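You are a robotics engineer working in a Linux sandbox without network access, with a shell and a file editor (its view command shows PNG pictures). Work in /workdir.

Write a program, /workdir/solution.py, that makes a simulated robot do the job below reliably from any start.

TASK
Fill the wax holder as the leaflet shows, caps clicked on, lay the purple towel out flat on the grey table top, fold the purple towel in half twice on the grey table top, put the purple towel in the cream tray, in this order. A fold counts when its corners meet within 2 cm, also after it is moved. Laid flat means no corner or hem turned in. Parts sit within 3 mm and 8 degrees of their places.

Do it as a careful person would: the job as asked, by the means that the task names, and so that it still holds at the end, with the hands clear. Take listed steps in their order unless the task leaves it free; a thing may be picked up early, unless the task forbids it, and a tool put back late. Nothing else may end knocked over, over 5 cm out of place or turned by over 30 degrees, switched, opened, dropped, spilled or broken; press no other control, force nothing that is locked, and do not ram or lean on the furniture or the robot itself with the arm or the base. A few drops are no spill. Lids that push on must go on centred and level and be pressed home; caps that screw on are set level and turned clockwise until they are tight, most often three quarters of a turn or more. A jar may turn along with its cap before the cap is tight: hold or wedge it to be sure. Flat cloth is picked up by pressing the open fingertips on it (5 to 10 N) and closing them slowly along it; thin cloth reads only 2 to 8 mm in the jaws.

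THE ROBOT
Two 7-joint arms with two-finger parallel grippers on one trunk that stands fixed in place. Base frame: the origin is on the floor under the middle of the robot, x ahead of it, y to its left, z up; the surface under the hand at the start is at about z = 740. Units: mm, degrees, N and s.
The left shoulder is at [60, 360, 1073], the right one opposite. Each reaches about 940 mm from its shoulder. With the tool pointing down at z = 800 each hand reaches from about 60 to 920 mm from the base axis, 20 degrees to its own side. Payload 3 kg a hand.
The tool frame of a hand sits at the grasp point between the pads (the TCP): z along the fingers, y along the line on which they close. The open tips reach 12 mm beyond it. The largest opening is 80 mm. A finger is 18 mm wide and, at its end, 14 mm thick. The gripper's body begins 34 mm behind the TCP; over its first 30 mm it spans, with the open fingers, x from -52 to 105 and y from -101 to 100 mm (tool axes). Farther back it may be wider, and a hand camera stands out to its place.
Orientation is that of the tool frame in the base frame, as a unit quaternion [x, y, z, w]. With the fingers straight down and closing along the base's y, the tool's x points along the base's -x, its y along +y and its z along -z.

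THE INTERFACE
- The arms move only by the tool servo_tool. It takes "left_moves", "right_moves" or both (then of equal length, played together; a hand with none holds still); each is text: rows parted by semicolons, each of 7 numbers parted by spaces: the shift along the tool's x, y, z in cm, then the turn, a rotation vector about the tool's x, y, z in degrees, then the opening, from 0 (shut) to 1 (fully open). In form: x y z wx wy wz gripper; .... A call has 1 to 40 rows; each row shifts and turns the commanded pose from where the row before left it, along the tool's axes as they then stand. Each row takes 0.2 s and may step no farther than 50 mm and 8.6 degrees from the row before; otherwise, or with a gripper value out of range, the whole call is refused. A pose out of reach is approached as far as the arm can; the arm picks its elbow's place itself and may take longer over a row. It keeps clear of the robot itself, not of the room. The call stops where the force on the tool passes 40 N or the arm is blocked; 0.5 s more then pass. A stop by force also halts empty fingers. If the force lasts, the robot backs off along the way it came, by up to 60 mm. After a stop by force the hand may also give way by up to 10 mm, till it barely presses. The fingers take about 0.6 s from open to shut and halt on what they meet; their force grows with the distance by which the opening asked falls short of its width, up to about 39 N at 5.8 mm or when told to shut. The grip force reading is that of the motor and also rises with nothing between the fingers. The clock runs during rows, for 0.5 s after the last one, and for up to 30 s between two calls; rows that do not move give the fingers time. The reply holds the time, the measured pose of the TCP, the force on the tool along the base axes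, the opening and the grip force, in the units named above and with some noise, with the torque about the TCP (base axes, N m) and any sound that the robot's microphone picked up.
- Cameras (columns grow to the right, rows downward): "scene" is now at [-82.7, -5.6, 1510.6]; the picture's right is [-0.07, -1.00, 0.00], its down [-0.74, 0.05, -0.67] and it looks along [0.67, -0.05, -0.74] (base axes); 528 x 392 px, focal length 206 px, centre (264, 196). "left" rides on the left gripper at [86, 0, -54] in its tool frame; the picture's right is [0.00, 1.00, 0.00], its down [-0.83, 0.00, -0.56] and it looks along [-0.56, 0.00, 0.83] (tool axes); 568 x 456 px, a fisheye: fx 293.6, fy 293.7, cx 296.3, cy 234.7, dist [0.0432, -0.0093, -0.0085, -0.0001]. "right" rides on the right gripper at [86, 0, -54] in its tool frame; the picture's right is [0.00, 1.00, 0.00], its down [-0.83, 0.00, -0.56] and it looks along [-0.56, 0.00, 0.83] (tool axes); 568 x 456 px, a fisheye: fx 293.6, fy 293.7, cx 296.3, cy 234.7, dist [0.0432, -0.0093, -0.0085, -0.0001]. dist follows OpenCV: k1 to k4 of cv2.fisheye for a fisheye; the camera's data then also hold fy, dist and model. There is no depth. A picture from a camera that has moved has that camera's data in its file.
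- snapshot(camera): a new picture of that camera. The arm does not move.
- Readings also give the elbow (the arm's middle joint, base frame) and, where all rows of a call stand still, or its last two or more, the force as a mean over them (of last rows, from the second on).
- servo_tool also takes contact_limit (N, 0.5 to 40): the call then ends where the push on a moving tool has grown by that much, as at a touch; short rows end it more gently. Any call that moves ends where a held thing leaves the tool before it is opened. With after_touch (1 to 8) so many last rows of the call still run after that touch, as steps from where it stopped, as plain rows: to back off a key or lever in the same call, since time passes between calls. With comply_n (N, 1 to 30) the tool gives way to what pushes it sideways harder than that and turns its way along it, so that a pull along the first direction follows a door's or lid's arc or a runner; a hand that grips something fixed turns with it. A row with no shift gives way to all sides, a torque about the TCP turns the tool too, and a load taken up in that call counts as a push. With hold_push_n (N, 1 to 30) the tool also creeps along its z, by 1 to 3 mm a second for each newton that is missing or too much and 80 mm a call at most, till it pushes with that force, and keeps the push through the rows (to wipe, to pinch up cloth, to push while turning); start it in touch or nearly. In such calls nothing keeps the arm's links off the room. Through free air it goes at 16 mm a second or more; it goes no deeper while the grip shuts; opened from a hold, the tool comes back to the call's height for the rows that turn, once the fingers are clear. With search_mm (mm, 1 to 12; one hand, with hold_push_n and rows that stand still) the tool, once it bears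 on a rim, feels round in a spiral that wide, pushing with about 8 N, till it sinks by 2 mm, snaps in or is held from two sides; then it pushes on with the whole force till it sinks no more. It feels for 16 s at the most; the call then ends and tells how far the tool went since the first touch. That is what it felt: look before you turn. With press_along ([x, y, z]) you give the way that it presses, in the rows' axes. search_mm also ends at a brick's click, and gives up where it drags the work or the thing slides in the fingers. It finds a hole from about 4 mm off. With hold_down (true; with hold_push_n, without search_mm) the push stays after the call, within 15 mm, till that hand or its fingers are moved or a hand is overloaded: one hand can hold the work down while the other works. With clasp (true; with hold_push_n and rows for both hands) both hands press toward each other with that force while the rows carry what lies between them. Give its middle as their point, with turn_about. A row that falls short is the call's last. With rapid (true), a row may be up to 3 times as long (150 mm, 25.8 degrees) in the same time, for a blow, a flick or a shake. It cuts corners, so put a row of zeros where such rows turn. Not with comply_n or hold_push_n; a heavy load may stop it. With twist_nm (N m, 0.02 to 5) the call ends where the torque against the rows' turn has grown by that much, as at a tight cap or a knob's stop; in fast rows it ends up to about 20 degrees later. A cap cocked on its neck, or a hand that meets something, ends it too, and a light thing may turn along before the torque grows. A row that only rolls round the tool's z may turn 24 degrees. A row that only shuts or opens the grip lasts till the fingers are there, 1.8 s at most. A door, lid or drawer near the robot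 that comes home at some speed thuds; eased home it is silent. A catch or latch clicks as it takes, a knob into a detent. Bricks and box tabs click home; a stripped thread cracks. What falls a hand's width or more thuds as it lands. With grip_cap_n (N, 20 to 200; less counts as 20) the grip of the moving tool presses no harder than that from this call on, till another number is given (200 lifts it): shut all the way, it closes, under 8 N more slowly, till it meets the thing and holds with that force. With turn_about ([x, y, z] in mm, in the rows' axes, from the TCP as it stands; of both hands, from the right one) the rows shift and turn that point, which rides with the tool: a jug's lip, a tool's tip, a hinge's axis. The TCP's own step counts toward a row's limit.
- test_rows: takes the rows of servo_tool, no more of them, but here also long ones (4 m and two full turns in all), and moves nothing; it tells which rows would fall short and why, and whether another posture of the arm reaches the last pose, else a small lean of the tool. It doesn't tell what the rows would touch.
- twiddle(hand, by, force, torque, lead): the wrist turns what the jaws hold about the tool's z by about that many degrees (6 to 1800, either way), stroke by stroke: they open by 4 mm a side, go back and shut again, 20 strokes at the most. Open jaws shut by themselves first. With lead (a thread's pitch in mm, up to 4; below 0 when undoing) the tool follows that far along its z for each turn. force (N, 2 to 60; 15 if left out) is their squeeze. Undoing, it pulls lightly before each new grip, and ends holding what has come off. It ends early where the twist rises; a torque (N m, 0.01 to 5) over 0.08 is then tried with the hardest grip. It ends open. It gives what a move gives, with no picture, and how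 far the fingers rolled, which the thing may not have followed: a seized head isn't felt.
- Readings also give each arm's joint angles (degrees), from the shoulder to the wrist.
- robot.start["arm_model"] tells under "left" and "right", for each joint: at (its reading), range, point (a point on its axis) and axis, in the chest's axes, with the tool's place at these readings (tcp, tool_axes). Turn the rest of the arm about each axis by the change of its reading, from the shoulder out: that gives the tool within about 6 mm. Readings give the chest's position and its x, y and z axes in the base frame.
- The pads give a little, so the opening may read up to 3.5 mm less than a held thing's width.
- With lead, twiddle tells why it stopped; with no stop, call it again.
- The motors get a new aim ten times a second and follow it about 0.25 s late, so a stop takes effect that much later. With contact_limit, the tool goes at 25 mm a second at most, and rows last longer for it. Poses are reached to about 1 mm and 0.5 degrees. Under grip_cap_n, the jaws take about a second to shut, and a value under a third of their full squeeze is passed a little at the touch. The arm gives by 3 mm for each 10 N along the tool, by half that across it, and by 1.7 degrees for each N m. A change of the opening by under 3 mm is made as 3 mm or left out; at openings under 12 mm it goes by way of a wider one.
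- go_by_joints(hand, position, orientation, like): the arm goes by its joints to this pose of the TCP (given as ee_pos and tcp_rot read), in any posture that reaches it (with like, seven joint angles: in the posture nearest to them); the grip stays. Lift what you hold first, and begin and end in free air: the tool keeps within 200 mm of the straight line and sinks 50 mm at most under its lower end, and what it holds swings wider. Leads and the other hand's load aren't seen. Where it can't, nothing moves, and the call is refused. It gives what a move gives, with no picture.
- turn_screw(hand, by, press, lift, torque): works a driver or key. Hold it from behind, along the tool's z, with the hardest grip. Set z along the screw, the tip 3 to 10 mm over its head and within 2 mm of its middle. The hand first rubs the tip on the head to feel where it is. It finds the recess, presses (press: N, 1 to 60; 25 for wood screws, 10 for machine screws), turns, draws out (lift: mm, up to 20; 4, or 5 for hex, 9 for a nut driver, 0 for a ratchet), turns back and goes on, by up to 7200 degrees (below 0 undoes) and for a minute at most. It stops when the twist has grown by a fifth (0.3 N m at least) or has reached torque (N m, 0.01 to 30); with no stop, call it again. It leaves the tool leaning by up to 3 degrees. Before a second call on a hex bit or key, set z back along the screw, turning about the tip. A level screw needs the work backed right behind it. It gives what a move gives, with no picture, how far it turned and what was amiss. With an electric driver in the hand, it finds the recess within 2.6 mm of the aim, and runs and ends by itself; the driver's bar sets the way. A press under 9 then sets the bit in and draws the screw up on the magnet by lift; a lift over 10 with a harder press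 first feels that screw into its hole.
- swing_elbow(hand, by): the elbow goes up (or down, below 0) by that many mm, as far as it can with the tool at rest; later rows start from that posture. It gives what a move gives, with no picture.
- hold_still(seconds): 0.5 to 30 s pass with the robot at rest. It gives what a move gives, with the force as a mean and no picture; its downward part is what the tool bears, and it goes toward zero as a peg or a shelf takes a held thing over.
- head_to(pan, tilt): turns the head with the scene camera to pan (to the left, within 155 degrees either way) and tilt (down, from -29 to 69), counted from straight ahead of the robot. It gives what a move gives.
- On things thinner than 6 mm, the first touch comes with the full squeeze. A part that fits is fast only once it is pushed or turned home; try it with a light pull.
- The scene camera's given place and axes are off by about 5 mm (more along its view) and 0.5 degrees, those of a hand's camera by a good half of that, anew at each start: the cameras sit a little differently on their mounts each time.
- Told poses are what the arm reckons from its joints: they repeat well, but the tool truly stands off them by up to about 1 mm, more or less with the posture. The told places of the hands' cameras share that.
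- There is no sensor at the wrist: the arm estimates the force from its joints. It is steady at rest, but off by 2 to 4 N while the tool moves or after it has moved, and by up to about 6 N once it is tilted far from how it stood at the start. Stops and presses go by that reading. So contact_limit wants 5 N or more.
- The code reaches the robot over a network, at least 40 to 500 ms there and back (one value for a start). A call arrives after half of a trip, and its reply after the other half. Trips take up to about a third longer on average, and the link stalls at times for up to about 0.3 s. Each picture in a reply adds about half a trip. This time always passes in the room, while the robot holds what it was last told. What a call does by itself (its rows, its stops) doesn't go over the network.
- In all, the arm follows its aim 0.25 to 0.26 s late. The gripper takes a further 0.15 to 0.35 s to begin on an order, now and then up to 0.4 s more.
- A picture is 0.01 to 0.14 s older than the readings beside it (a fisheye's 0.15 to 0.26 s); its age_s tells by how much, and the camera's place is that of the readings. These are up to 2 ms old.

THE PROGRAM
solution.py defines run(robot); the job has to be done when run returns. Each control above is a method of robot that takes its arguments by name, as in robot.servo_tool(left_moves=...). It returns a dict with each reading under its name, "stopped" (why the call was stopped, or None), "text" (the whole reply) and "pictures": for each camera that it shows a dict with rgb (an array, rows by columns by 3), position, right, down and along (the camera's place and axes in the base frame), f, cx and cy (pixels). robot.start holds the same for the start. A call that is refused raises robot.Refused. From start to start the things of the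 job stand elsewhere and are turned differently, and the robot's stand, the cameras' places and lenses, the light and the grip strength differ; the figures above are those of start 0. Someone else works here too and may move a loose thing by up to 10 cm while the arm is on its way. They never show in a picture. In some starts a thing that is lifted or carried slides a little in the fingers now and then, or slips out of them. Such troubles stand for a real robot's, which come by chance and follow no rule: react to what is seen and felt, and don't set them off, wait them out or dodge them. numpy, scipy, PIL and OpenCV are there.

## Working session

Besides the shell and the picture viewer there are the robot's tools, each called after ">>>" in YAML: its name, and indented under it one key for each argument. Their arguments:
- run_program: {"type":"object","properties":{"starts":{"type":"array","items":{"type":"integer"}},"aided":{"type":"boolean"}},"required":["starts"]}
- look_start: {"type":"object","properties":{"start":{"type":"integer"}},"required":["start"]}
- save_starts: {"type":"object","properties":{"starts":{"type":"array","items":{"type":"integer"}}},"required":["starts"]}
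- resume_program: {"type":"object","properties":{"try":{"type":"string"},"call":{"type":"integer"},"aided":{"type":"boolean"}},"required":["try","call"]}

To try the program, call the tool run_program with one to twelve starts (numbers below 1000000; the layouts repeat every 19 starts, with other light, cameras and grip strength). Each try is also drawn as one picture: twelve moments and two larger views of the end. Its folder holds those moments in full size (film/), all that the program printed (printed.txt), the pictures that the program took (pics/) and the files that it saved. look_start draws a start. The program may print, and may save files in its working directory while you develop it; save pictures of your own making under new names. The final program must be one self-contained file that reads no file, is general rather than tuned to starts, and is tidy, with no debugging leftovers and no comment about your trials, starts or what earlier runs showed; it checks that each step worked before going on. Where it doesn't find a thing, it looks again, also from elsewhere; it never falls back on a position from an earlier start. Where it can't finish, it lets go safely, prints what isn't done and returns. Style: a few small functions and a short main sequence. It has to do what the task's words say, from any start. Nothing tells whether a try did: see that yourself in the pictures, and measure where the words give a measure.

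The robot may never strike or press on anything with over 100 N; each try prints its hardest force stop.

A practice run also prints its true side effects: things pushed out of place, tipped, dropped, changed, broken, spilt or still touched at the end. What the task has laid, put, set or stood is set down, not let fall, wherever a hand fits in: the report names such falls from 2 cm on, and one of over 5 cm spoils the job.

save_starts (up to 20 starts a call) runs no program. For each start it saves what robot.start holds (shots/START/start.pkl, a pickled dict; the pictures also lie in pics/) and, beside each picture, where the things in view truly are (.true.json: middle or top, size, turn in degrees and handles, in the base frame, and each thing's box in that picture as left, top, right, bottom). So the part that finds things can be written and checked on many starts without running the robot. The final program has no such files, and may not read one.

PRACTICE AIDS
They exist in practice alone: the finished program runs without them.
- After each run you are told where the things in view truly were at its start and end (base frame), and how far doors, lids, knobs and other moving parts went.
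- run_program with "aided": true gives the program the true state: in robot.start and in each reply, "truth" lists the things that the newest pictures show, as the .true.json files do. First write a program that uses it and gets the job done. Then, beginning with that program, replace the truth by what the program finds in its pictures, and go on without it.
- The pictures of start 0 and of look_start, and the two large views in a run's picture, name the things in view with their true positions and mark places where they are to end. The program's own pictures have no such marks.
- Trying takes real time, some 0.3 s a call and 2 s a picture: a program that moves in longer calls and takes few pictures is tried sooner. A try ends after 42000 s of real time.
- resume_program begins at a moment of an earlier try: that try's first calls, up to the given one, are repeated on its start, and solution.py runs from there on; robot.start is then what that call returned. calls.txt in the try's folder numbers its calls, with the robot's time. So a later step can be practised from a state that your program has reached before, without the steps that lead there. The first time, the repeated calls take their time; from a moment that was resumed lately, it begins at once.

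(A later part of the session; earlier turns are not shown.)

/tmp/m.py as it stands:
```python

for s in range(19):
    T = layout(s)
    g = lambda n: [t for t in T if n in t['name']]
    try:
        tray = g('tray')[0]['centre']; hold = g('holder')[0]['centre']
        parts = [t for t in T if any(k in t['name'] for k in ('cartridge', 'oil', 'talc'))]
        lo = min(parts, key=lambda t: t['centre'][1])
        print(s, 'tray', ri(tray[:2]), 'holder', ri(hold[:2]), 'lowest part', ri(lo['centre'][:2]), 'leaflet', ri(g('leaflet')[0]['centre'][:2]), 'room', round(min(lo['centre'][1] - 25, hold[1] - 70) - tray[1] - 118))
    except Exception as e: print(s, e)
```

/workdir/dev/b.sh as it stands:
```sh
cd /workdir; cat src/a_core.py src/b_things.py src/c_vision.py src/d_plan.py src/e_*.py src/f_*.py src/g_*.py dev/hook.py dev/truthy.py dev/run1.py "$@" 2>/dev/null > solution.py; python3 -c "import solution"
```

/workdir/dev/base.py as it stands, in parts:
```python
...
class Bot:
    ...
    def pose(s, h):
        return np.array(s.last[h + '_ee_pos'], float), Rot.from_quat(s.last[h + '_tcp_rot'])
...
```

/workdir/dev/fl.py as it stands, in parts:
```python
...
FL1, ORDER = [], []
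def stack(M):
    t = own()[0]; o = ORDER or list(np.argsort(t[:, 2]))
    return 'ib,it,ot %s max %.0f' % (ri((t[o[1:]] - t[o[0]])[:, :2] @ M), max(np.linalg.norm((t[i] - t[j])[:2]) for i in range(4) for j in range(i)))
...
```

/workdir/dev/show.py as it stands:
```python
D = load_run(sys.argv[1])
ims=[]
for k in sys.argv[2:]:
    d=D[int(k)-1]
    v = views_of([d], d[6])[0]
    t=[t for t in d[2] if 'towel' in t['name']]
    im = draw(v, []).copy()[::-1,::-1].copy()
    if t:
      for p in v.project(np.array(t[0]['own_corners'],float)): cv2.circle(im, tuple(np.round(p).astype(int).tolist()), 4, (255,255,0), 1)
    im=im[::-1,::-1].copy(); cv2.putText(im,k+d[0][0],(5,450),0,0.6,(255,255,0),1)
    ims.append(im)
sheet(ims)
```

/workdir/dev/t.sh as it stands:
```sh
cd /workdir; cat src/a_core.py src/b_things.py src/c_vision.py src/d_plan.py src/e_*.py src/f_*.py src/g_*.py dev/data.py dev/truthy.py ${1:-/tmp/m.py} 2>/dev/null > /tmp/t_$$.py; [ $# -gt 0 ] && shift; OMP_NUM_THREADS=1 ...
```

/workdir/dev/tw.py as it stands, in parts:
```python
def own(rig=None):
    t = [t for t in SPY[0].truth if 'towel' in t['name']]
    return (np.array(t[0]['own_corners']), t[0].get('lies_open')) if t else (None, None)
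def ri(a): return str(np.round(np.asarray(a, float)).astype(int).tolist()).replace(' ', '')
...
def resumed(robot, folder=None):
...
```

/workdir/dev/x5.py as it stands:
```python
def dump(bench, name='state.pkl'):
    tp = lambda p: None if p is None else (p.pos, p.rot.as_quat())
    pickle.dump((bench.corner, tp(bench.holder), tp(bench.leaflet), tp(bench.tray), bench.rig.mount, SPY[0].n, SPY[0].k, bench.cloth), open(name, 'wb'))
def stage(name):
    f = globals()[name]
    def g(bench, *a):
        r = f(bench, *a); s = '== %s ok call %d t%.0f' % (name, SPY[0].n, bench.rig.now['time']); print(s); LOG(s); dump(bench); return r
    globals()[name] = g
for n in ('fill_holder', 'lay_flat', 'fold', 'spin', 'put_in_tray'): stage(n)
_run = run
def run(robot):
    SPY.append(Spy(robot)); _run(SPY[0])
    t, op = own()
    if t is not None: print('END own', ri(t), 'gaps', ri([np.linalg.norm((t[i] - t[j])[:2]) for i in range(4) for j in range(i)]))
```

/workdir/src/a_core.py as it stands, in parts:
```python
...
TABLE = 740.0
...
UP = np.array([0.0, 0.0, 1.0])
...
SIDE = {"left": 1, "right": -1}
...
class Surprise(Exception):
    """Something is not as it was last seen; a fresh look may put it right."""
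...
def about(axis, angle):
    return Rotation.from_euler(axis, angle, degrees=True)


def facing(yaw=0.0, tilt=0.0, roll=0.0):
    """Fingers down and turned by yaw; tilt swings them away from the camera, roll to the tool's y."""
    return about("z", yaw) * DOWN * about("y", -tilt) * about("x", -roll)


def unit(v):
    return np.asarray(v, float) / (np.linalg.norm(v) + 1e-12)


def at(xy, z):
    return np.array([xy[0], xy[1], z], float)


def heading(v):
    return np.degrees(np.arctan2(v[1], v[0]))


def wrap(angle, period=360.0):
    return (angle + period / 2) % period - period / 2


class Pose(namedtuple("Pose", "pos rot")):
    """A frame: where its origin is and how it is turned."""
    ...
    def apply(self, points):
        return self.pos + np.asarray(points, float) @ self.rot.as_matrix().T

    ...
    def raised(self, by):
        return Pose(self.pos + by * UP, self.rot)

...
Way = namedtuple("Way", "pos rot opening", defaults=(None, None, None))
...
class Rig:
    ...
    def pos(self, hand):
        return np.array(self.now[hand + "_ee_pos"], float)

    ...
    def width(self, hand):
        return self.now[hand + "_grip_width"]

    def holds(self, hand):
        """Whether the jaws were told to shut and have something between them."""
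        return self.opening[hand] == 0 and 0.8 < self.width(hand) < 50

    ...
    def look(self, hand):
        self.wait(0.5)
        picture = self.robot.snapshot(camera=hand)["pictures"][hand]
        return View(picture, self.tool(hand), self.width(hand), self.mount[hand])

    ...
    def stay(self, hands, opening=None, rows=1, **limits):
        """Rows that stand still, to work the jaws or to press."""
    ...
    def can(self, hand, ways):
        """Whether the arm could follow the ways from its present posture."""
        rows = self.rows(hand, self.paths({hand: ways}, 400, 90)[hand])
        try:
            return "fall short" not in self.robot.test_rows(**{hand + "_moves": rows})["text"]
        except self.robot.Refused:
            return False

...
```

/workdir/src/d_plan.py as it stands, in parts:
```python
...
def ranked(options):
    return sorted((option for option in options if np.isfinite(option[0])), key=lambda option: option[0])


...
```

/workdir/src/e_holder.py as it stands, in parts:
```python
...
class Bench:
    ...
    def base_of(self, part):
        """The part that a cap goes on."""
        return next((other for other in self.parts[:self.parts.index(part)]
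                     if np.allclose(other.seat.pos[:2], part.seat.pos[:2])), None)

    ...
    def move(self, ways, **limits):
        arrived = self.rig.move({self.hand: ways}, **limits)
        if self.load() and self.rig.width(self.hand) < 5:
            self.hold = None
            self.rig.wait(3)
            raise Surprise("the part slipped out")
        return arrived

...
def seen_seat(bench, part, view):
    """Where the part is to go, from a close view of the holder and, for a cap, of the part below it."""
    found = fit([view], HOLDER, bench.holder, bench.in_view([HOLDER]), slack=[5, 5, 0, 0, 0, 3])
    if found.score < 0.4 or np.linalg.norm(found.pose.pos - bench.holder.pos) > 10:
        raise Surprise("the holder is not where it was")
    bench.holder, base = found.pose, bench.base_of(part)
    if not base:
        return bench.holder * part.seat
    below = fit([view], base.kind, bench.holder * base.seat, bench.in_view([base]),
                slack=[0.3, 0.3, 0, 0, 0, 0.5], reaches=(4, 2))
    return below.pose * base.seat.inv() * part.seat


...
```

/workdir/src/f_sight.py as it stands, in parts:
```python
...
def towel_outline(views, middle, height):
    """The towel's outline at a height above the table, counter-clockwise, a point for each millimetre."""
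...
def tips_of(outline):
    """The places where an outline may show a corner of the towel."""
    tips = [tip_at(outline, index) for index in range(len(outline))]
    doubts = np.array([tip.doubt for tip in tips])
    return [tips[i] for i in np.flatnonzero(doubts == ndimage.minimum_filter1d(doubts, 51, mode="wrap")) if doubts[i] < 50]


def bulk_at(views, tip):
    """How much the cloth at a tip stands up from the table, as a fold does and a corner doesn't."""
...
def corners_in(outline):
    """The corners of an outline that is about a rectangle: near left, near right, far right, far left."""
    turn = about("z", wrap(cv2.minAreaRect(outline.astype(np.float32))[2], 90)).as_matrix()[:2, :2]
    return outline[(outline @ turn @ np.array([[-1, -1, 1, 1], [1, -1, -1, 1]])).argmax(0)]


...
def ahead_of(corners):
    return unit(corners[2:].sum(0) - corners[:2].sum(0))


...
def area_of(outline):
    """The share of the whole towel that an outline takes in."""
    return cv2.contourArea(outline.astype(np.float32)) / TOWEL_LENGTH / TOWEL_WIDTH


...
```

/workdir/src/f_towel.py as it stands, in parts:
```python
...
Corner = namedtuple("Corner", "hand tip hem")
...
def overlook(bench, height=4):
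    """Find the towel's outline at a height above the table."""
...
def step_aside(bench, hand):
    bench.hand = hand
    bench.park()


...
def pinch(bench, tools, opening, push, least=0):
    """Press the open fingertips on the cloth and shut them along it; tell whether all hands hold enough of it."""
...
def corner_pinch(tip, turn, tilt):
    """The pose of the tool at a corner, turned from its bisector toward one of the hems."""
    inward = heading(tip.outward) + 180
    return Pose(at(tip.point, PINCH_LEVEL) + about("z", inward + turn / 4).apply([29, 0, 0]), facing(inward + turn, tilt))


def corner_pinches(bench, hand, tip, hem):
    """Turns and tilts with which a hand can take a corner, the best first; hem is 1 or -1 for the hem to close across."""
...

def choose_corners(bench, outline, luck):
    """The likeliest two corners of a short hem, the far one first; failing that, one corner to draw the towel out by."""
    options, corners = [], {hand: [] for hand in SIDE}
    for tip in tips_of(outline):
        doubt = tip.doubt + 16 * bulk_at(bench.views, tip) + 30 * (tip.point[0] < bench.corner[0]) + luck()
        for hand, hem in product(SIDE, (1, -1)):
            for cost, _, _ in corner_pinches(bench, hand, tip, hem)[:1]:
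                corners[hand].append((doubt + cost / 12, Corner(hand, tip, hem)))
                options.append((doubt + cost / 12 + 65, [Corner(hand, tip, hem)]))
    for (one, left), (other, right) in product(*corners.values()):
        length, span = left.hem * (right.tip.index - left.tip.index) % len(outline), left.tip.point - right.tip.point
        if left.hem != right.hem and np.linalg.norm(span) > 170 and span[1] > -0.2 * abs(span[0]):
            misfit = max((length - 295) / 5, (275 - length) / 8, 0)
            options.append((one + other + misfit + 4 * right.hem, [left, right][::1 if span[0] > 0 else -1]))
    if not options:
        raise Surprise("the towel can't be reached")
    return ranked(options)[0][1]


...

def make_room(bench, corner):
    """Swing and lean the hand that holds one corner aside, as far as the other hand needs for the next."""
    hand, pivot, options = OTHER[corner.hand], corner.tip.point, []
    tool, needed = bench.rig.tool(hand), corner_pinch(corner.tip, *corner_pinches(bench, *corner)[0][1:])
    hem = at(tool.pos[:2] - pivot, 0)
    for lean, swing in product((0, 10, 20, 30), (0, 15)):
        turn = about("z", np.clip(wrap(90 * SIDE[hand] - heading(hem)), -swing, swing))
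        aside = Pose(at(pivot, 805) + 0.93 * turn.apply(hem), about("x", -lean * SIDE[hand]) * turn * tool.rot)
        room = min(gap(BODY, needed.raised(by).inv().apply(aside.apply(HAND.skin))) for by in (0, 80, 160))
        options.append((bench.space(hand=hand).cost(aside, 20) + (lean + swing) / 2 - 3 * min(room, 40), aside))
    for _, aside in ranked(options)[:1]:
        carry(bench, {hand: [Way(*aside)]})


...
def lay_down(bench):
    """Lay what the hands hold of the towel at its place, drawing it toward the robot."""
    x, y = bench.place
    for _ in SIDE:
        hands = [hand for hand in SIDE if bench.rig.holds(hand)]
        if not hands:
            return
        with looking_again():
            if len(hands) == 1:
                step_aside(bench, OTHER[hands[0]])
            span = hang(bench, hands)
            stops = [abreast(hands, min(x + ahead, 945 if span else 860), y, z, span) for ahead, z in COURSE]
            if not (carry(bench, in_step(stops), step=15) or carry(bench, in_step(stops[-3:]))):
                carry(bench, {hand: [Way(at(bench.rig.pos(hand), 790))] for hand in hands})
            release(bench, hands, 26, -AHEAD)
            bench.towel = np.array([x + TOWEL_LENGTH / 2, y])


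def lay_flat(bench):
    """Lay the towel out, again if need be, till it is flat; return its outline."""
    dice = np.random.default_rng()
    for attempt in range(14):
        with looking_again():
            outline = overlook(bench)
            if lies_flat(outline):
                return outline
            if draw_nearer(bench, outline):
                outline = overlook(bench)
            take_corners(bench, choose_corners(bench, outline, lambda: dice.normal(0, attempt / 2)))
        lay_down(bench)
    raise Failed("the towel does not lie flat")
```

```bash
cd /workdir && sed -n '/choose_grip.*oil/,$p' runs/057_start192/log.txt | grep -v "hold_still\|snapshot\|test_rows\|# look\|search" | cut -c1-210 | head -60
```

```text
   # choose_grip 46.9s oil bottle c58 [300.6,458.5,832.0] y96 t125 side 0
154 servo_tool {} | l n31 [300.3,457.6,866.3] F[-1.0,-3.2,-1.5] w33.9/0.0 j[3,2,-50,158,43,71,-165] t235.8 []
   # fit oil bottle -> [301.2,457.7,740.0] y-9 t0 d[0.5,-0.9,0.0] sc 0.54 n74
157 servo_tool {'contact_limit': 8} | l n3 [301.4,457.4,832.5] F[0.0,-3.1,-0.3] w33.9/0.0 j[2,12,-46,157,51,71,-173] t239.5 []
158 servo_tool {} | l n1 [301.5,457.5,832.6] F[0.0,-3.2,-0.3] w19.7/41.2 j[2,12,-46,157,51,71,-173] t240.8 []
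   # fit oil bottle -> [301.6,458.2,739.6] y-9 t0 d[-0.1,0.5,-0.4] sc 0.57 n91
   # pick_up 57.2s 
   # best_hand 0.3s (np.float64(58.315757671819426), 'right')
162 servo_tool {} | l n21 [299.7,351.8,1014.8] F[0.7,-3.0,-3.4] w19.7/41.0 j[3,-37,-33,164,26,82,-132] t247.6 []
   # slide_of 0.1s [0.0,-0.0,-0.2]
   # fit holder -> [316.1,311.4,740.0] y-102 t0 d[0.0,0.0,0.0] sc 0.00 n0
   # put_down RAISED Surprise('the holder is not where it was')
165 servo_tool {} | l n29 [540.4,330.3,1061.1] F[0.0,-1.1,-1.3] w19.7/41.0 j[16,-2,-12,120,0,77,3] t255.7 []
168 servo_tool {} | l n10 [720.4,379.8,1059.6] F[-1.9,0.1,-1.7] w19.7/41.0 j[9,28,-14,80,6,83,-5] t259.8 []
171 servo_tool {} | l n19 [680.4,199.3,1059.2] F[0.3,1.4,-1.8] w19.7/40.9 j[18,20,0,94,-15,72,-66] t265.7 []
174 servo_tool {} | l n17 [700.3,300.3,1060.3] F[-0.1,1.4,-1.9] w19.7/41.4 j[4,8,2,116,-10,37,-157] t271.3 []
   # best_hand 0.3s (np.float64(58.402466934432326), 'right')
178 servo_tool {} | l n24 [297.9,353.7,1059.7] F[-0.5,-3.0,-3.0] w19.7/40.8 j[-13,-38,-18,160,31,93,-134] t283.0 []
   # slide_of 0.1s [0.3,-0.0,0.2]
   # fit holder -> [315.6,311.2,740.0] y-102 t0 d[0.0,0.0,0.0] sc 0.00 n0
   # put_down RAISED Surprise('the holder is not where it was')
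181 servo_tool {} | l n28 [540.1,329.9,1060.3] F[-1.1,0.6,-2.0] w19.7/40.8 j[0,-2,4,120,1,77,3] t291.0 []
184 servo_tool {} | l n10 [719.9,379.6,1059.3] F[-0.8,1.3,-3.1] w19.7/41.7 j[-2,28,1,80,-1,83,-1] t295.1 []
187 servo_tool {} | l n19 [679.7,199.5,1060.8] F[0.4,0.2,-1.2] w19.7/41.2 j[6,20,14,93,-20,74,-63] t301.0 []
190 servo_tool {} | l n17 [699.8,300.2,1060.6] F[-0.7,0.6,-1.5] w19.7/40.8 j[-9,8,16,116,-13,37,-155] t306.6 []
   # best_hand 0.3s (np.float64(58.47681620740612), 'right')
194 servo_tool {} | l n24 [297.5,352.7,1061.5] F[-0.6,-2.2,-1.1] w19.7/41.5 j[-29,-36,-2,159,36,98,-141] t318.6 []
   # slide_of 0.1s [0.0,-0.1,0.0]
   # fit holder -> [315.5,311.2,740.0] y-102 t0 d[0.0,0.0,0.0] sc 0.00 n0
   # put_down RAISED Surprise('the holder is not where it was')
197 servo_tool {} | l n28 [539.9,331.2,1060.1] F[-1.7,0.9,-0.1] w19.7/40.7 j[-18,-2,21,120,2,77,2] t326.4 []
200 servo_tool {} | l n10 [719.7,380.5,1059.1] F[-0.2,0.1,-1.9] w19.7/40.9 j[-18,29,22,80,-10,83,4] t330.6 []
203 servo_tool {} | l n19 [679.8,200.0,1059.2] F[0.1,1.6,0.1] w19.7/41.3 j[-12,24,36,92,-28,76,-58] t336.5 []
206 servo_tool {} | l n17 [701.2,300.3,1061.0] F[-0.5,-0.7,0.5] w19.7/40.9 j[-33,11,40,115,-21,38,-150] t342.0 []
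   # best_hand 0.3s (np.float64(58.416475664177966), 'right')
210 servo_tool {} | l n24 [297.0,349.8,1063.2] F[1.1,-2.8,-3.2] w19.7/41.4 j[-50,-38,17,158,42,106,-148] t354.2 []
   # slide_of 0.1s [0.2,0.0,0.1]
   # fit holder -> [315.5,311.1,740.0] y-102 t0 d[0.0,0.0,0.0] sc 0.00 n0
   # put_down RAISED Surprise('the holder is not where it was')
213 servo_tool {} | l n28 [540.0,330.7,1060.5] F[-0.7,-0.3,-0.2] w19.7/41.2 j[-52,-4,54,120,4,76,1] t362.2 []
216 servo_tool {} | l n10 [721.1,379.7,1059.5] F[-1.5,-0.3,-1.6] w19.7/41.2 j[-35,36,46,79,-24,86,11] t366.3 []
219 servo_tool {} | l n19 [680.1,199.0,1059.2] F[-0.8,1.6,-1.1] w19.4/41.4 j[-30,34,62,91,-43,83,-50] t372.2 []
222 servo_tool {} | l n17 [700.1,300.5,1059.6] F[-0.8,0.6,-0.9] w19.7/41.2 j[-65,37,82,111,-56,55,-129] t377.7 []
   # best_hand 0.3s (np.float64(58.43131716287908), 'right')
226 servo_tool {} | l n24 [297.3,352.5,1058.3] F[0.4,-2.5,-2.6] w19.7/40.8 j[-145,76,115,163,-8,81,-91] t389.6 []
   # slide_of 0.1s [0.0,0.0,2.6]
   # SLID
   # fit holder -> [315.6,310.9,740.0] y-102 t0 d[0.0,0.0,0.0] sc 0.00 n0
   # put_down RAISED Surprise('the holder is not where it was')
229 servo_tool {} | l n28 [539.6,330.2,1060.2] F[-0.5,0.7,-0.8] w19.7/41.3 j[-111,5,116,120,-3,77,6] t397.4 []
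232 servo_tool {} | l n10 [720.1,381.0,1059.1] F[0.4,0.0,-1.6] w19.7/40.9 j[-144,-39,126,79,28,88,-17] t401.6 []
235 servo_tool {} | l n19 [679.9,199.9,1060.0] F[-0.3,0.7,0.1] w19.4/41.0 j[-125,-25,136,94,2,71,-77] t407.5 []
238 servo_tool {} | l n17 [700.0,299.2,1060.6] F[0.8,-0.1,-0.5] w19.4/41.2 j[-132,-11,137,116,3,37,-166] t413.0 []
   # best_hand 0.3s (np.float64(58.40127373935199), 'right')
242 servo_tool {} | l n24 [456.0,349.1,1060.0] F[-0.5,-2.5,-1.6] w0.0/31.6 j[-141,18,124,138,34,81,-129] t424.0 ['heard: thud', 'stopped in row 20 (left hand): the held thing left the tool; the commanded pose i
   # put_down RAISED Surprise('the part slipped out')
244 servo_tool {} | l n23 [479.9,520.2,1059.8] F[0.9,-0.5,-0.3] w0.0/31.9 j[-143,28,126,137,-25,63,-1] t432.9 []
245 go_by_joints {'hand': 'left', 'position': [479.9, 520.2, 1059.8], 'like': [0, 0, 0, 130, 0, 55, 0], 'orientation': [-0.0019999950000187503, 0.9999975000093752, 0.0, 0.0009999975000093751]} t437.7 []
246 servo_tool {} | l n10 [540.1,330.0,1059.1] F[-0.7,1.1,-2.2] w80.0/0.0 j[0,-2,4,120,1,76,3] t441.0 []
249 servo_tool {} | l n10 [720.1,380.8,1059.6] F[-1.6,0.6,-0.9] w80.0/0.1 j[-3,28,1,80,-1,83,-1] t445.1 []
```

```bash
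cd /workdir && sed -n '/OVER d048/,/OVER d053/p' runs/057_start195/log.txt | grep -v "hold_still\|snapshot\|test_rows" | cut -c1-230; sh dev/t.sh dev/show.py runs/057_start195 48 49 50 51 52 53
```

```text
   # OVER d048 seen [[421,-161],[500,-263],[640,-208],[612,-58]] sides [129,150,152,217] area 0.245 own [[502,-264,743],[585,-186,743],[636,-62,755],[418,-161,745]] open 0.26 gaps [114,242,134,133,169,239]
   # lies_flat 0.0s False
   # draw_nearer 0.0s False
   # choose_corners 0.5s [('left', '10', '[636,-66]', '34', 1), ('right', '10', '[421,-161]', '169', -1)]
206 servo_tool {} | r n17 [480.6,-520.8,1059.7] F[0.8,-0.3,-0.1] w80.0/0.1 j[-12,-16,-9,138,-2,58,-19] t326.4 []
207 go_by_joints {'hand': 'right', 'position': [480.6, -520.8, 1059.7], 'like': [0, 0, 0, 130, 0, 55, 0], 'orientation': [0.0, 0.9999955000303749, 0.002999986500091125, 0.0]} t327.5 []
209 servo_tool {} | l n20 [608.9,-78.1,839.9] F[-0.2,-0.6,0.3] w52.0/0.0 j[7,52,40,88,-38,55,-132] t332.2 []
   # look d049
212 servo_tool {} | l n3 [606.3,-76.3,784.9] F[0.1,-1.1,1.6] w52.0/0.0 j[10,57,36,87,-40,50,-127] t334.9 []
213 servo_tool {'contact_limit': 10} | l n6 [608.2,-76.3,757.9] F[-1.0,-0.6,6.6] w51.8/0.1 j[10,60,35,85,-41,48,-127] t336.7 []
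214 servo_tool {'hold_push_n': 7} | l n4 [608.0,-76.1,757.6] F[0.2,-1.4,8.0] w51.9/0.1 j[10,60,35,85,-41,48,-127] t338.1 []
215 servo_tool {'hold_push_n': 7} | l n1 [608.1,-76.5,757.8] F[1.3,-1.6,6.7] w4.6/26.7 j[10,60,35,86,-41,48,-127] t340.3 []
216 servo_tool {} | l n2 [606.5,-75.4,773.5] F[-0.3,-1.3,-0.2] w4.6/26.9 j[10,58,36,87,-40,49,-127] t341.3 []
217 servo_tool {} | l n1 [606.8,-75.2,773.7] F[-0.3,-1.3,0.0] w4.6/26.6 j[10,58,36,87,-41,49,-127] t342.1 []
   # pinch 24.4s True
218 servo_tool {} | l n6 [567.2,-39.6,805.5] F[-0.3,-0.1,1.2] w4.2/26.9 j[-15,55,48,114,-34,16,-124] t344.0 []
220 servo_tool {} | r n19 [450.4,-160.6,840.5] F[0.9,0.1,0.9] w52.0/0.1 j[18,9,9,149,-3,22,-4] t348.6 []
   # look d050
223 servo_tool {} | r n4 [442.7,-164.2,784.8] F[-0.1,0.2,0.5] w52.0/0.1 j[19,18,6,149,-10,13,-8] t351.4 []
224 servo_tool {'contact_limit': 10} | r n6 [443.9,-162.5,762.5] F[0.2,2.3,4.0] w51.8/0.0 j[21,23,4,148,-11,10,-6] t353.5 ["stopped in row 6 (right hand): the force on the tool changed by as much as was asked; the commanded pose n
225 servo_tool {'hold_push_n': 7} | r n4 [443.9,-162.3,761.6] F[0.6,0.9,6.4] w52.0/0.1 j[21,23,4,148,-11,9,-6] t354.9 []
226 servo_tool {'hold_push_n': 7} | r n1 [443.1,-163.1,757.2] F[0.2,0.6,2.4] w0.0/21.0 j[21,24,4,148,-11,9,-6] t356.3 []
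227 servo_tool {} | r n2 [442.5,-164.1,776.2] F[0.2,0.8,-0.7] w0.0/20.5 j[19,20,6,149,-10,11,-7] t357.3 []
228 servo_tool {} | r n1 [442.6,-163.7,776.3] F[0.0,0.7,-0.7] w0.0/20.7 j[19,20,6,149,-10,11,-7] t358.1 []
   # REL d050 [('[443,-164,776]', 0.0)]
229 servo_tool {} | r n9 [442.5,-163.8,861.7] F[0.9,-0.1,-0.5] w52.4/0.1 j[16,4,11,151,-2,24,-13] t361.1 []
   # pinch 34.1s None
231 servo_tool {} | r n16 [447.9,-170.2,839.4] F[0.1,0.4,0.5] w58.3/0.0 j[11,9,14,150,-6,22,72] t365.1 []
   # look d051
234 servo_tool {} | r n3 [426.9,-152.1,785.3] F[0.4,0.9,0.4] w58.3/0.1 j[17,18,10,150,-14,13,80] t367.7 []
235 servo_tool {'contact_limit': 10} | r n7 [426.9,-152.1,755.8] F[-0.9,-1.0,4.9] w58.0/0.2 j[20,23,6,149,-16,8,82] t369.7 []
236 servo_tool {'hold_push_n': 7} | r n4 [426.7,-152.3,755.3] F[-2.1,-2.2,9.1] w57.8/0.0 j[20,23,6,149,-16,8,82] t371.1 []
237 servo_tool {'hold_push_n': 7} | r n1 [427.6,-151.6,755.7] F[1.1,0.3,7.7] w7.9/5.4 j[20,23,6,149,-16,8,81] t376.8 []
238 servo_tool {} | r n3 [425.7,-152.2,774.7] F[0.6,-1.2,-0.1] w7.0/3.4 j[18,20,8,150,-14,11,80] t378.0 []
239 servo_tool {} | r n1 [425.9,-152.3,774.6] F[0.5,-1.1,0.0] w7.0/2.9 j[18,20,8,150,-14,11,80] t378.8 []
   # pinch 31.8s True
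   # take_corners 135.8s None
240 servo_tool {} | l n25 [565.8,76.6,1180.1] F[-1.0,-2.4,-1.2] w4.2/27.8 j[-32,7,65,98,-6,79,-57] | r n25 [566.2,-113.9,1180.4] F[0.5,0.7,-0.4] w4.0/27.0 j[18,0,8,102,0,78,-64] t384.4 []
241 servo_tool {'contact_limit': 5} | l n26 [565.5,79.7,1180.4] F[-0.2,-5.2,0.7] w4.2/27.0 j[-33,6,65,99,-5,79,-58] | r n26 [565.8,-115.7,1180.9] F[1.1,3.0,-0.6] w4.0/27.0 j[18,0,8,103,0,77,-64] t385.9 ["stopped in row 4 (left han
   # hang 19.2s 189.4
242 servo_tool {} | l n40 [572.3,78.8,968.7] F[0.6,-3.0,-0.7] w4.2/27.2 j[-26,24,58,117,-26,53,-44] | r n40 [572.1,-113.4,968.2] F[2.3,1.1,0.4] w4.0/27.1 j[16,10,10,121,-3,48,-63] t394.5 []
243 servo_tool {} | l n19 [405.0,77.5,767.9] F[-1.4,-1.9,1.0] w4.2/27.4 j[-8,31,38,141,-54,23,-12] | r n19 [405.4,-113.5,768.3] F[1.3,1.7,2.2] w4.0/26.6 j[26,21,7,149,-13,11,-44] t398.9 []
   # REL d051 [('[405,78,768]', 4.2), ('[405,-114,768]', 4.0)]
244 servo_tool {} | l n11 [350.1,77.2,852.5] F[-0.2,0.2,0.2] w26.2/0.0 j[-33,11,72,154,-26,25,-27] | r n11 [350.7,-113.9,853.2] F[0.3,0.0,-0.4] w25.9/0.0 j[24,-1,16,160,0,21,-50] t401.8 []
245 servo_tool {} | l n10 [571.2,92.7,1000.4] F[-0.9,-2.6,-0.6] w80.0/0.1 j[-27,24,63,112,-33,67,-39] | r n10 [570.6,-127.6,1000.6] F[0.9,0.1,0.7] w79.6/0.2 j[17,9,10,117,-12,60,-56] t404.6 []
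   # look d052
   # look d053
   # OVER d053 seen [[367,105],[356,-126],[781,-86],[768,108]] sides [231,426,194,401] area 0.762 own [[756,-8,755],[762,99,743],[368,108,747],[363,-100,777]] open 0.76 gaps [107,405,394,404,446,208]
```

View /workdir/dev/a.png

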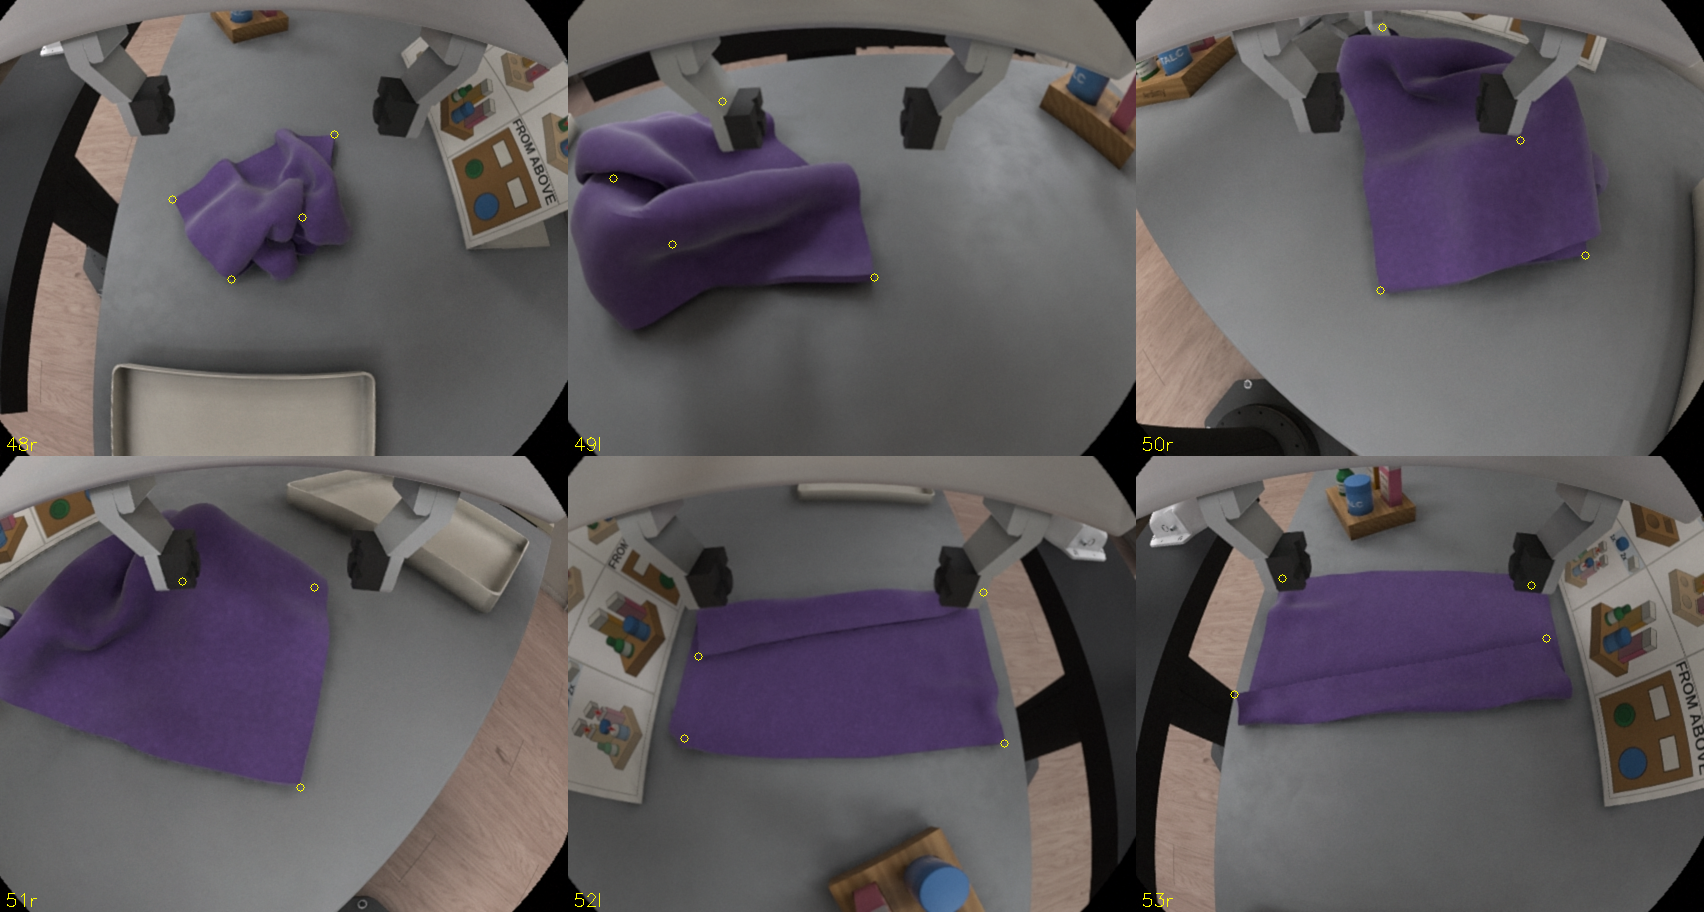

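```bash
cd /workdir && python3 - <<'EOF'
p='src/f_towel.py'; s=open(p).read()
old=s[s.index('def choose_corners('):s.index('def make_room(')]
new='''def choose_corners(bench, outline, tried):
    """The likeliest two corners of a short hem, the far one first; failing that, one corner to draw the towel out by.

    What was tried before on a towel that lay much the same way counts for less.
    """
    options, corners = [], {hand: [] for hand in SIDE}
    for tip in tips_of(outline):
        doubt = tip.doubt + 16 * bulk_at(bench.views, tip) + 30 * (tip.point[0] < bench.corner[0])
        for hand, hem in product(SIDE, (1, -1)):
            for cost, _, _ in corner_pinches(bench, hand, tip, hem)[:1]:
                corners[hand].append((doubt + cost / 12, Corner(hand, tip, hem)))
                options.append((doubt + cost / 12 + 65, [Corner(hand, tip, hem)]))
    for (one, left), (other, right) in product(*corners.values()):
        length, span = left.hem * (right.tip.index - left.tip.index) % len(outline), left.tip.point - right.tip.point
        if left.hem != right.hem and np.linalg.norm(span) > 170 and span[1] > -0.2 * abs(span[0]):
            misfit = max((length - 295) / 5, (275 - length) / 8, 0)
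            options.append((one + other + misfit + 4 * right.hem, [left, right][::1 if span[0] > 0 else -1]))

    def mark(chosen):
        return np.r_[np.mean([corner.tip.point for corner in chosen], axis=0), 100 * len(chosen), 1000 * area_of(outline)]

    options = [(cost + 30 * sum(np.allclose(mark(chosen), old, atol=40) for old in tried), chosen) for cost, chosen in options]
    if not options:
        raise Surprise("the towel can't be reached")
    tried.append(mark(ranked(options)[0][1]))
    return ranked(options)[0][1]


def take_corner(bench, hand, tip, hem):
    """Pinch a corner, with a fresh close look before each try."""
    rig = bench.rig

    def approach(turn, tilt):
        tool = corner_pinch(tip, turn, tilt)
        return [Way(at(rig.pos(hand), 915)), Way(at(tool.pos, 915), tool.rot, 52), Way(at(tool.pos, 840)), Way(*tool)]

    for opening in (52, 58, 46):
        grip = next((grip for _, *grip in corner_pinches(bench, hand, tip, hem) if rig.can(hand, approach(*grip))), None)
        if grip is None or not rig.move({hand: approach(*grip)[:-1]}):
            break
        tips = tips_of(towel_outline([rig.look(hand)], tip.point, 6))
        again = min(tips, key=lambda one: one.doubt + np.linalg.norm(one.point - tip.point) / 2, default=None)
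        if again is None or np.linalg.norm(again.point - tip.point) > 45:
            break
        tip, swing = again, wrap(heading(again.outward) - heading(tip.outward))
        if pinch(bench, {hand: corner_pinch(tip, grip[0] - swing + np.clip(swing, -15, 15), grip[1])}, opening, 7):
            return
    raise Surprise("the towel's corner can't be taken")


'''
s=s.replace(old,new)
s=s.replace('''    dice = np.random.default_rng()
    for attempt in range(14):''','''    tried = []
    for _ in range(14):''').replace("choose_corners(bench, outline, lambda: dice.normal(0, attempt / 2))","choose_corners(bench, outline, tried)")
s=s.replace('''    x, y = bench.place
    for _ in SIDE:
        hands = [hand for hand in SIDE if bench.rig.holds(hand)]
        if not hands:
            return
''','''    for _ in SIDE:
        hands = [hand for hand in SIDE if bench.rig.holds(hand)]
        if not hands:
            return
        x, y = bench.place
''')
open(p,'w').write(s)
p='src/e_holder.py'; s=open(p).read()
s=s.replace('''    if found.score < 0.4 or np.linalg.norm(found.pose.pos - bench.holder.pos) > 10:
        raise Surprise("the holder is not where it was")
    bench.holder, base = found.pose, bench.base_of(part)
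''','''    if found.seen > 15:
        if found.score < 0.4 or np.linalg.norm(found.pose.pos - bench.holder.pos) > 10:
            raise Surprise("the holder is not where it was")
        bench.holder = found.pose
    base = bench.base_of(part)
''')
open(p,'w').write(s)
EOF
cat > dev/x8.py <<'EOF'
def trial(bench, which, depth, push, yawflip=0, opening=80):
    rig = bench.rig
    o = overlook(bench, 15); c = corners_in(o); ahead = ahead_of(c); M = np.array([ahead, [-ahead[1], ahead[0]]]).T
    print('before', stack(M))
    step_aside(bench, 'left')
    out = heading(ahead) + {3: 45, 1: -135}[which]
    d = about('z', out).apply([1, 0, 0])
    tool = Pose(at(c[which], TABLE + 13) - depth * d, facing(out + yawflip))
    rig.move({'right': [Way(at(tool.pos, 900), tool.rot, opening), Way(*tool.raised(30))]})
    rig.move({'right': [Way(*tool)]}, step=5, contact_limit=10)
    rig.stay(['right'], rows=4, hold_push_n=push); z0 = rig.pos('right')[2]; rig.look('right')
    rig.stay(['right'], 0, hold_push_n=push); rig.stay(['right'], 0); z1 = rig.pos('right')[2]; rig.look('right')
    print('z', z0, z1, 'w', rig.width('right'), stack(M))
    p = rig.pos('right')
    rig.move({'right': [Way(p + 40 * UP), Way(p + 120 * UP - 30 * d), Way(p + 240 * UP - 110 * d)]}, step=15); rig.look('right')
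    print('hang w', rig.width('right'), ri(own()[0] - rig.pos('right')))
    rig.move({'right': [Way(p + 210 * UP - 140 * d), Way(p + 140 * UP - 95 * d), Way(p + 70 * UP - 40 * d), Way(p + 25 * UP - 10 * d), Way(p + 3 * UP)]}, step=12); rig.look('right')
    rig.move({'right': [Way(opening=30), Way(opening=50), Way(opening=60), Way(opening=60), Way(opening=60), Way(p + 80 * UP)]}, step=12); rig.look('right')
    print('after', stack(M))
    bench.towel = c.mean(0)
def run(robot):
    bench = resumed(robot, '049_start183'); bench.towel = np.array([495, -60.]); ORDER[:] = [3, 0, 1, 2]
    trial(bench, 3, 32, 6)
    trial(bench, 1, 36, 6, 180)
EOF
sh dev/b.sh dev/tw.py dev/fl.py dev/x5.py dev/x8.py
```

```text
(no output)
```

>>> resume_program:
  try: "055_start183"
  call: 520
  aided: true

```text
start 183: the program ran to its end; ended at 1103 s after 50 calls; force stops 0; side effects: none; picture: runs/058_start183/film.png
truly, at the start (base frame, mm): wooden holder middle [448.0, 165.0, 757.0], turned -1.0 degrees; yellow wax cartridge middle [567.0, 313.0, 800.0], turned -175.0 degrees; pink wax cartridge middle [760.0, 365.0, 800.0], turned -33.0 degrees; green oil bottle middle [639.0, 441.0, 788.0], turned -133.0 degrees; blue talc shaker middle [692.0, 276.0, 780.0], turned -173.0 degrees; cartridge cap middle [809.0, 297.0, 753.0], turned 166.0 degrees; cartridge cap middle [625.0, 125.0, 753.0], turned -76.0 degrees; talc cap middle [446.0, 298.0, 748.0], turned 98.0 degrees; purple towel middle [500.0, -66.0, 769.0], its own corners [[436.0, -130.0, 743.0], [536.0, -70.0, 744.0], [603.0, 44.0, 754.0], [366.0, -45.0, 743.0]], 27% lying open; grey table top top [660.0, -50.0, 740.0], turned -90.0 degrees; cream tray inside top [465.0, -385.0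, 744.0], turned -90.0 degrees; waxing leaflet middle [808.0, 13.0, 873.0], turned -91.0 degrees; cream tray middle [465.0, -385.0, 754.0], turned -90.0 degrees
truly, at the end (base frame, mm): wooden holder middle [448.0, 165.0, 757.0], turned -1.0 degrees; yellow wax cartridge middle [413.0, 198.0, 806.0], turned 179.0 degrees; pink wax cartridge middle [485.0, 197.0, 806.0], turned 179.0 degrees; green oil bottle middle [411.0, 138.0, 794.0], turned 175.0 degrees; blue talc shaker middle [484.0, 137.0, 786.0], turned -108.0 degrees; cartridge cap middle [413.0, 198.0, 859.0], turned 179.0 degrees; cartridge cap middle [485.0, 197.0, 859.0], turned 179.0 degrees; talc cap middle [484.0, 137.0, 825.0], turned 123.0 degrees; purple towel middle [490.0, -58.0, 763.0], its own corners [[592.0, -8.0, 752.0], [596.0, 2.0, 768.0], [575.0, 16.0, 766.0], [576.0, 9.0, 745.0]], 21% lying open; grey table top top [660.0, -50.0, 740.0], turned -90.0 degrees; cream tray inside top [465.0, -385.0, 744.0], turned -90.0 degrees; cream tray middle [465.0, -385.0, 754.0], turned -90.0 degrees; waxing leaflet middle [808.0, 13.0, 873.0], turned -91.0 degrees
before ib,it,ot [[6,-16],[3,-10],[-11,0]] max 23
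z 761.7 761.6 w 11.5 ib,it,ot [[8,-9],[8,-13],[-2,-5]] max 15
hang w 10.8 [[26,22,-7],[28,16,9],[18,23,5],[19,31,-4]]
after ib,it,ot [[10,-16],[11,-13],[-2,-1]] max 19
before ib,it,ot [[10,-17],[11,-14],[-2,-1]] max 19
z 757.5 756.9 w 16.1 ib,it,ot [[16,-22],[16,-17],[-1,-4]] max 27
hang w 15.8 [[115,73,-124],[124,92,-112],[101,101,-113],[81,66,-154]]
after ib,it,ot [[17,-16],[20,-6],[-1,7]] max 29
```

```bash
cd /workdir && sh dev/t.sh dev/show.py runs/058_start183 3 4 6 7 10 11 12 13 14
```

```text
(no output)
```

View /workdir/dev/a.png

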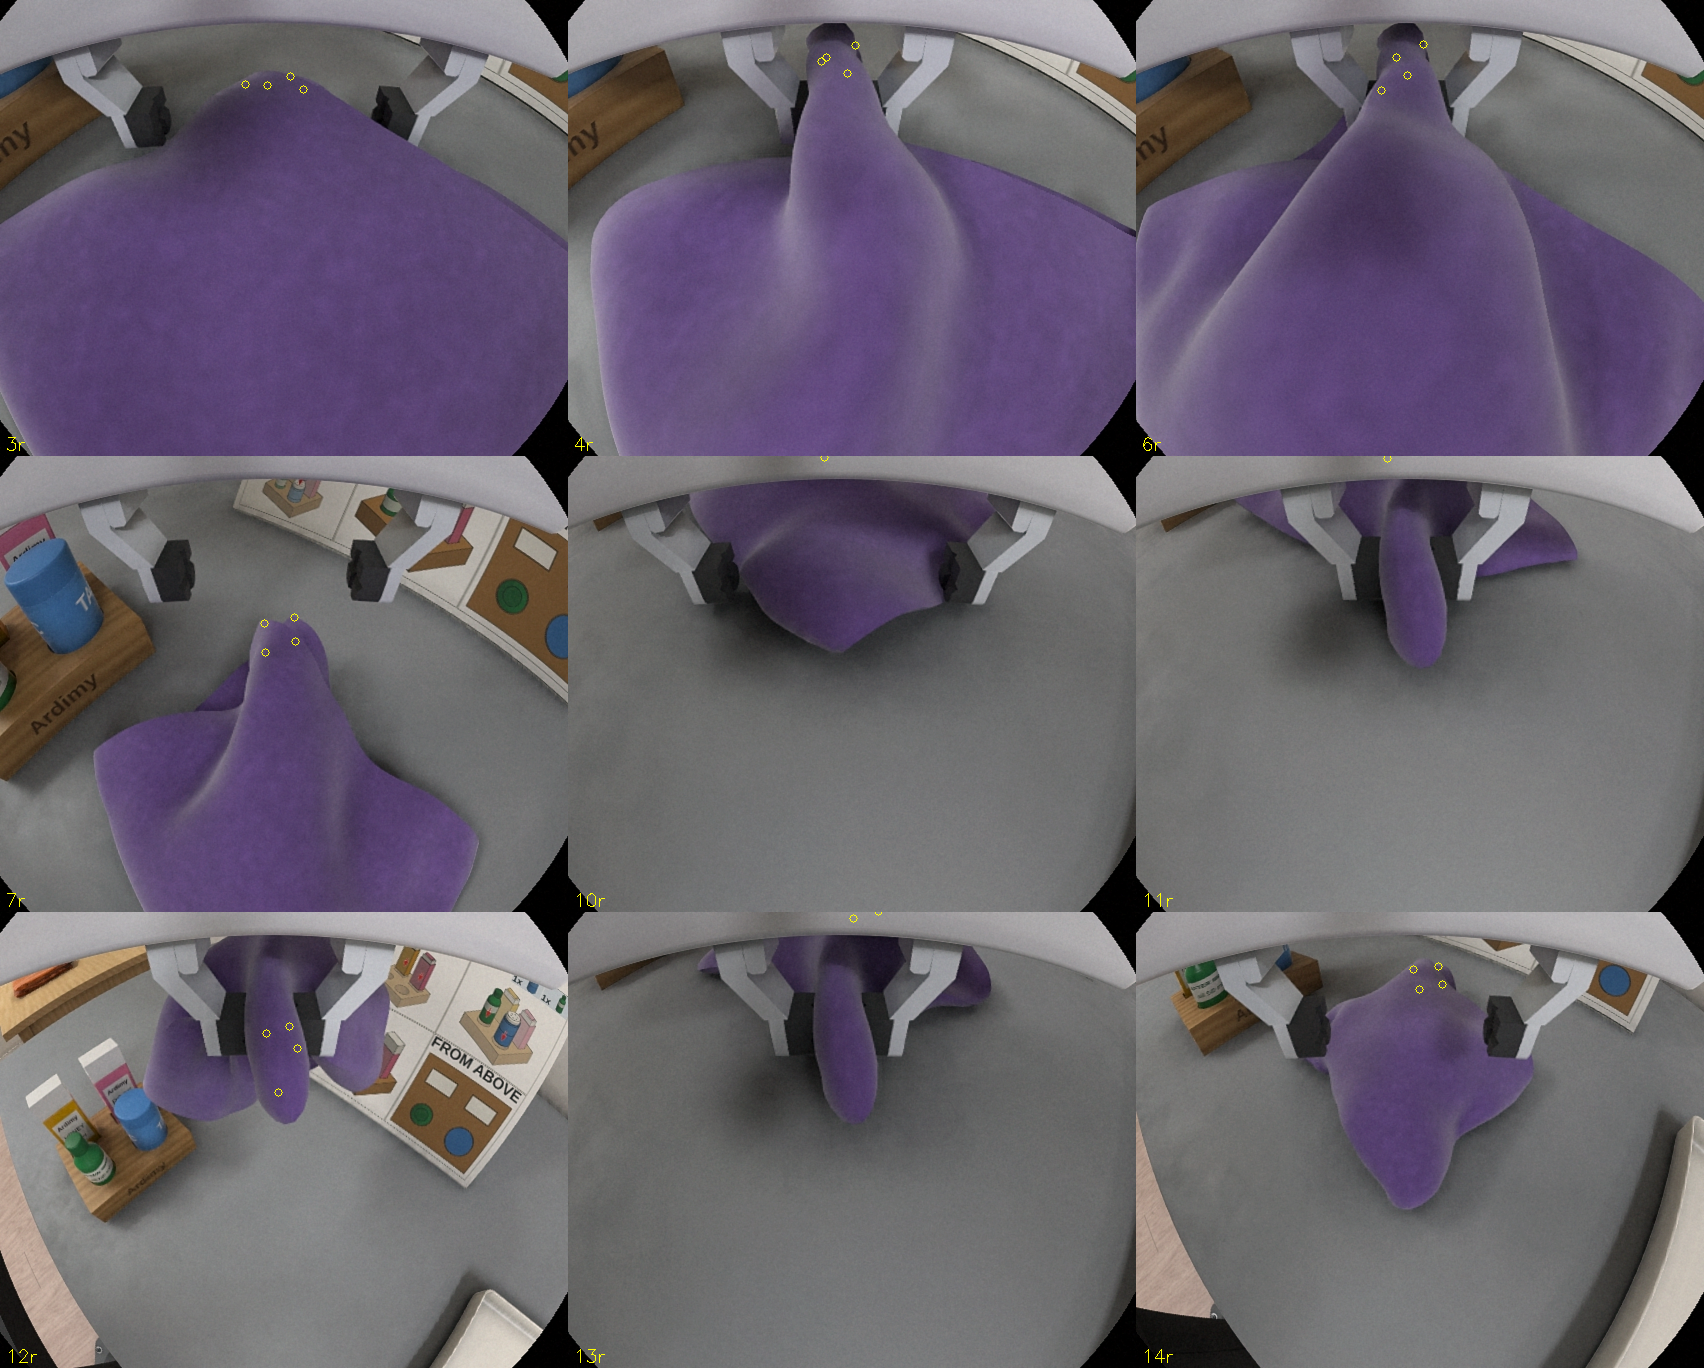

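```bash
cd /workdir && cat > dev/tr.py <<'EOF'
def trial(bench, angle, off, push, opening=80, back=4, tilt=0):
    """angle: heading of the outward closing direction from ahead (None = diagonal straddle)"""
    rig = bench.rig
    o = overlook(bench, 15); c = corners_in(o); ahead = ahead_of(c); M = np.array([ahead, [-ahead[1], ahead[0]]]).T
    print('before', stack(M))
    turn = about('z', heading(ahead))
    if angle is None: d = turn.apply(unit([1, 1, 0])); rot = turn * facing(45)
    else: d = (turn * about('z', angle)).apply([1, 0, 0]); rot = turn * (about('x', -tilt) * facing(0) if angle == 90 else about('y', tilt) * facing(90))
    tool = Pose(at(c[3], TABLE + 16) + turn.apply([*off, 0]), rot)
    rig.move({'left': [Way(np.array([480, 400, 1060.]))]})
    rig.move({'right': [Way(at(tool.pos, 900), tool.rot, opening), Way(*tool.raised(30))]})
    rig.move({'right': [Way(*tool)]}, step=5, contact_limit=10)
    rig.stay(['right'], rows=4, hold_push_n=push); z0 = rig.pos('right')[2]
    rig.stay(['right'], 0, hold_push_n=push); rig.stay(['right'], 0); z1 = rig.pos('right')[2]; rig.look('right')
    print('z', z0, z1, 'w', rig.width('right'), stack(M))
    p = rig.pos('right')
    rig.move({'right': [Way(p + 40 * UP), Way(p + 120 * UP - 30 * d), Way(p + 230 * UP - 100 * d)]}, step=18); rig.look('right')
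    print('hang w', rig.width('right'), stack(M))
    rig.move({'right': [Way(p + 200 * UP - 140 * d), Way(p + 140 * UP - 95 * d), Way(p + 70 * UP - 45 * d), Way(p + 25 * UP - 15 * d), Way(p + 6 * UP)]}, step=15)
    rig.stay(['right'], rows=4, hold_push_n=back)
    rig.stay(['right'], opening, rows=5, hold_push_n=back)
    rig.move({'right': [Way(p + 90 * UP)]}, step=15); rig.look('right')
    print('after', stack(M))
    bench.towel = c.mean(0)
EOF
cat > dev/x8.py <<'EOF'
def run(robot):
    bench = resumed(robot, '049_start183'); bench.towel = np.array([495, -60.]); ORDER[:] = [3, 0, 1, 2]
    trial(bench, None, (-24, -24), 6)
    trial(bench, 0, (-48, -32), 7)
EOF
sh dev/b.sh dev/tw.py dev/fl.py dev/x5.py dev/tr.py dev/x8.py
```

```text
(no output)
```

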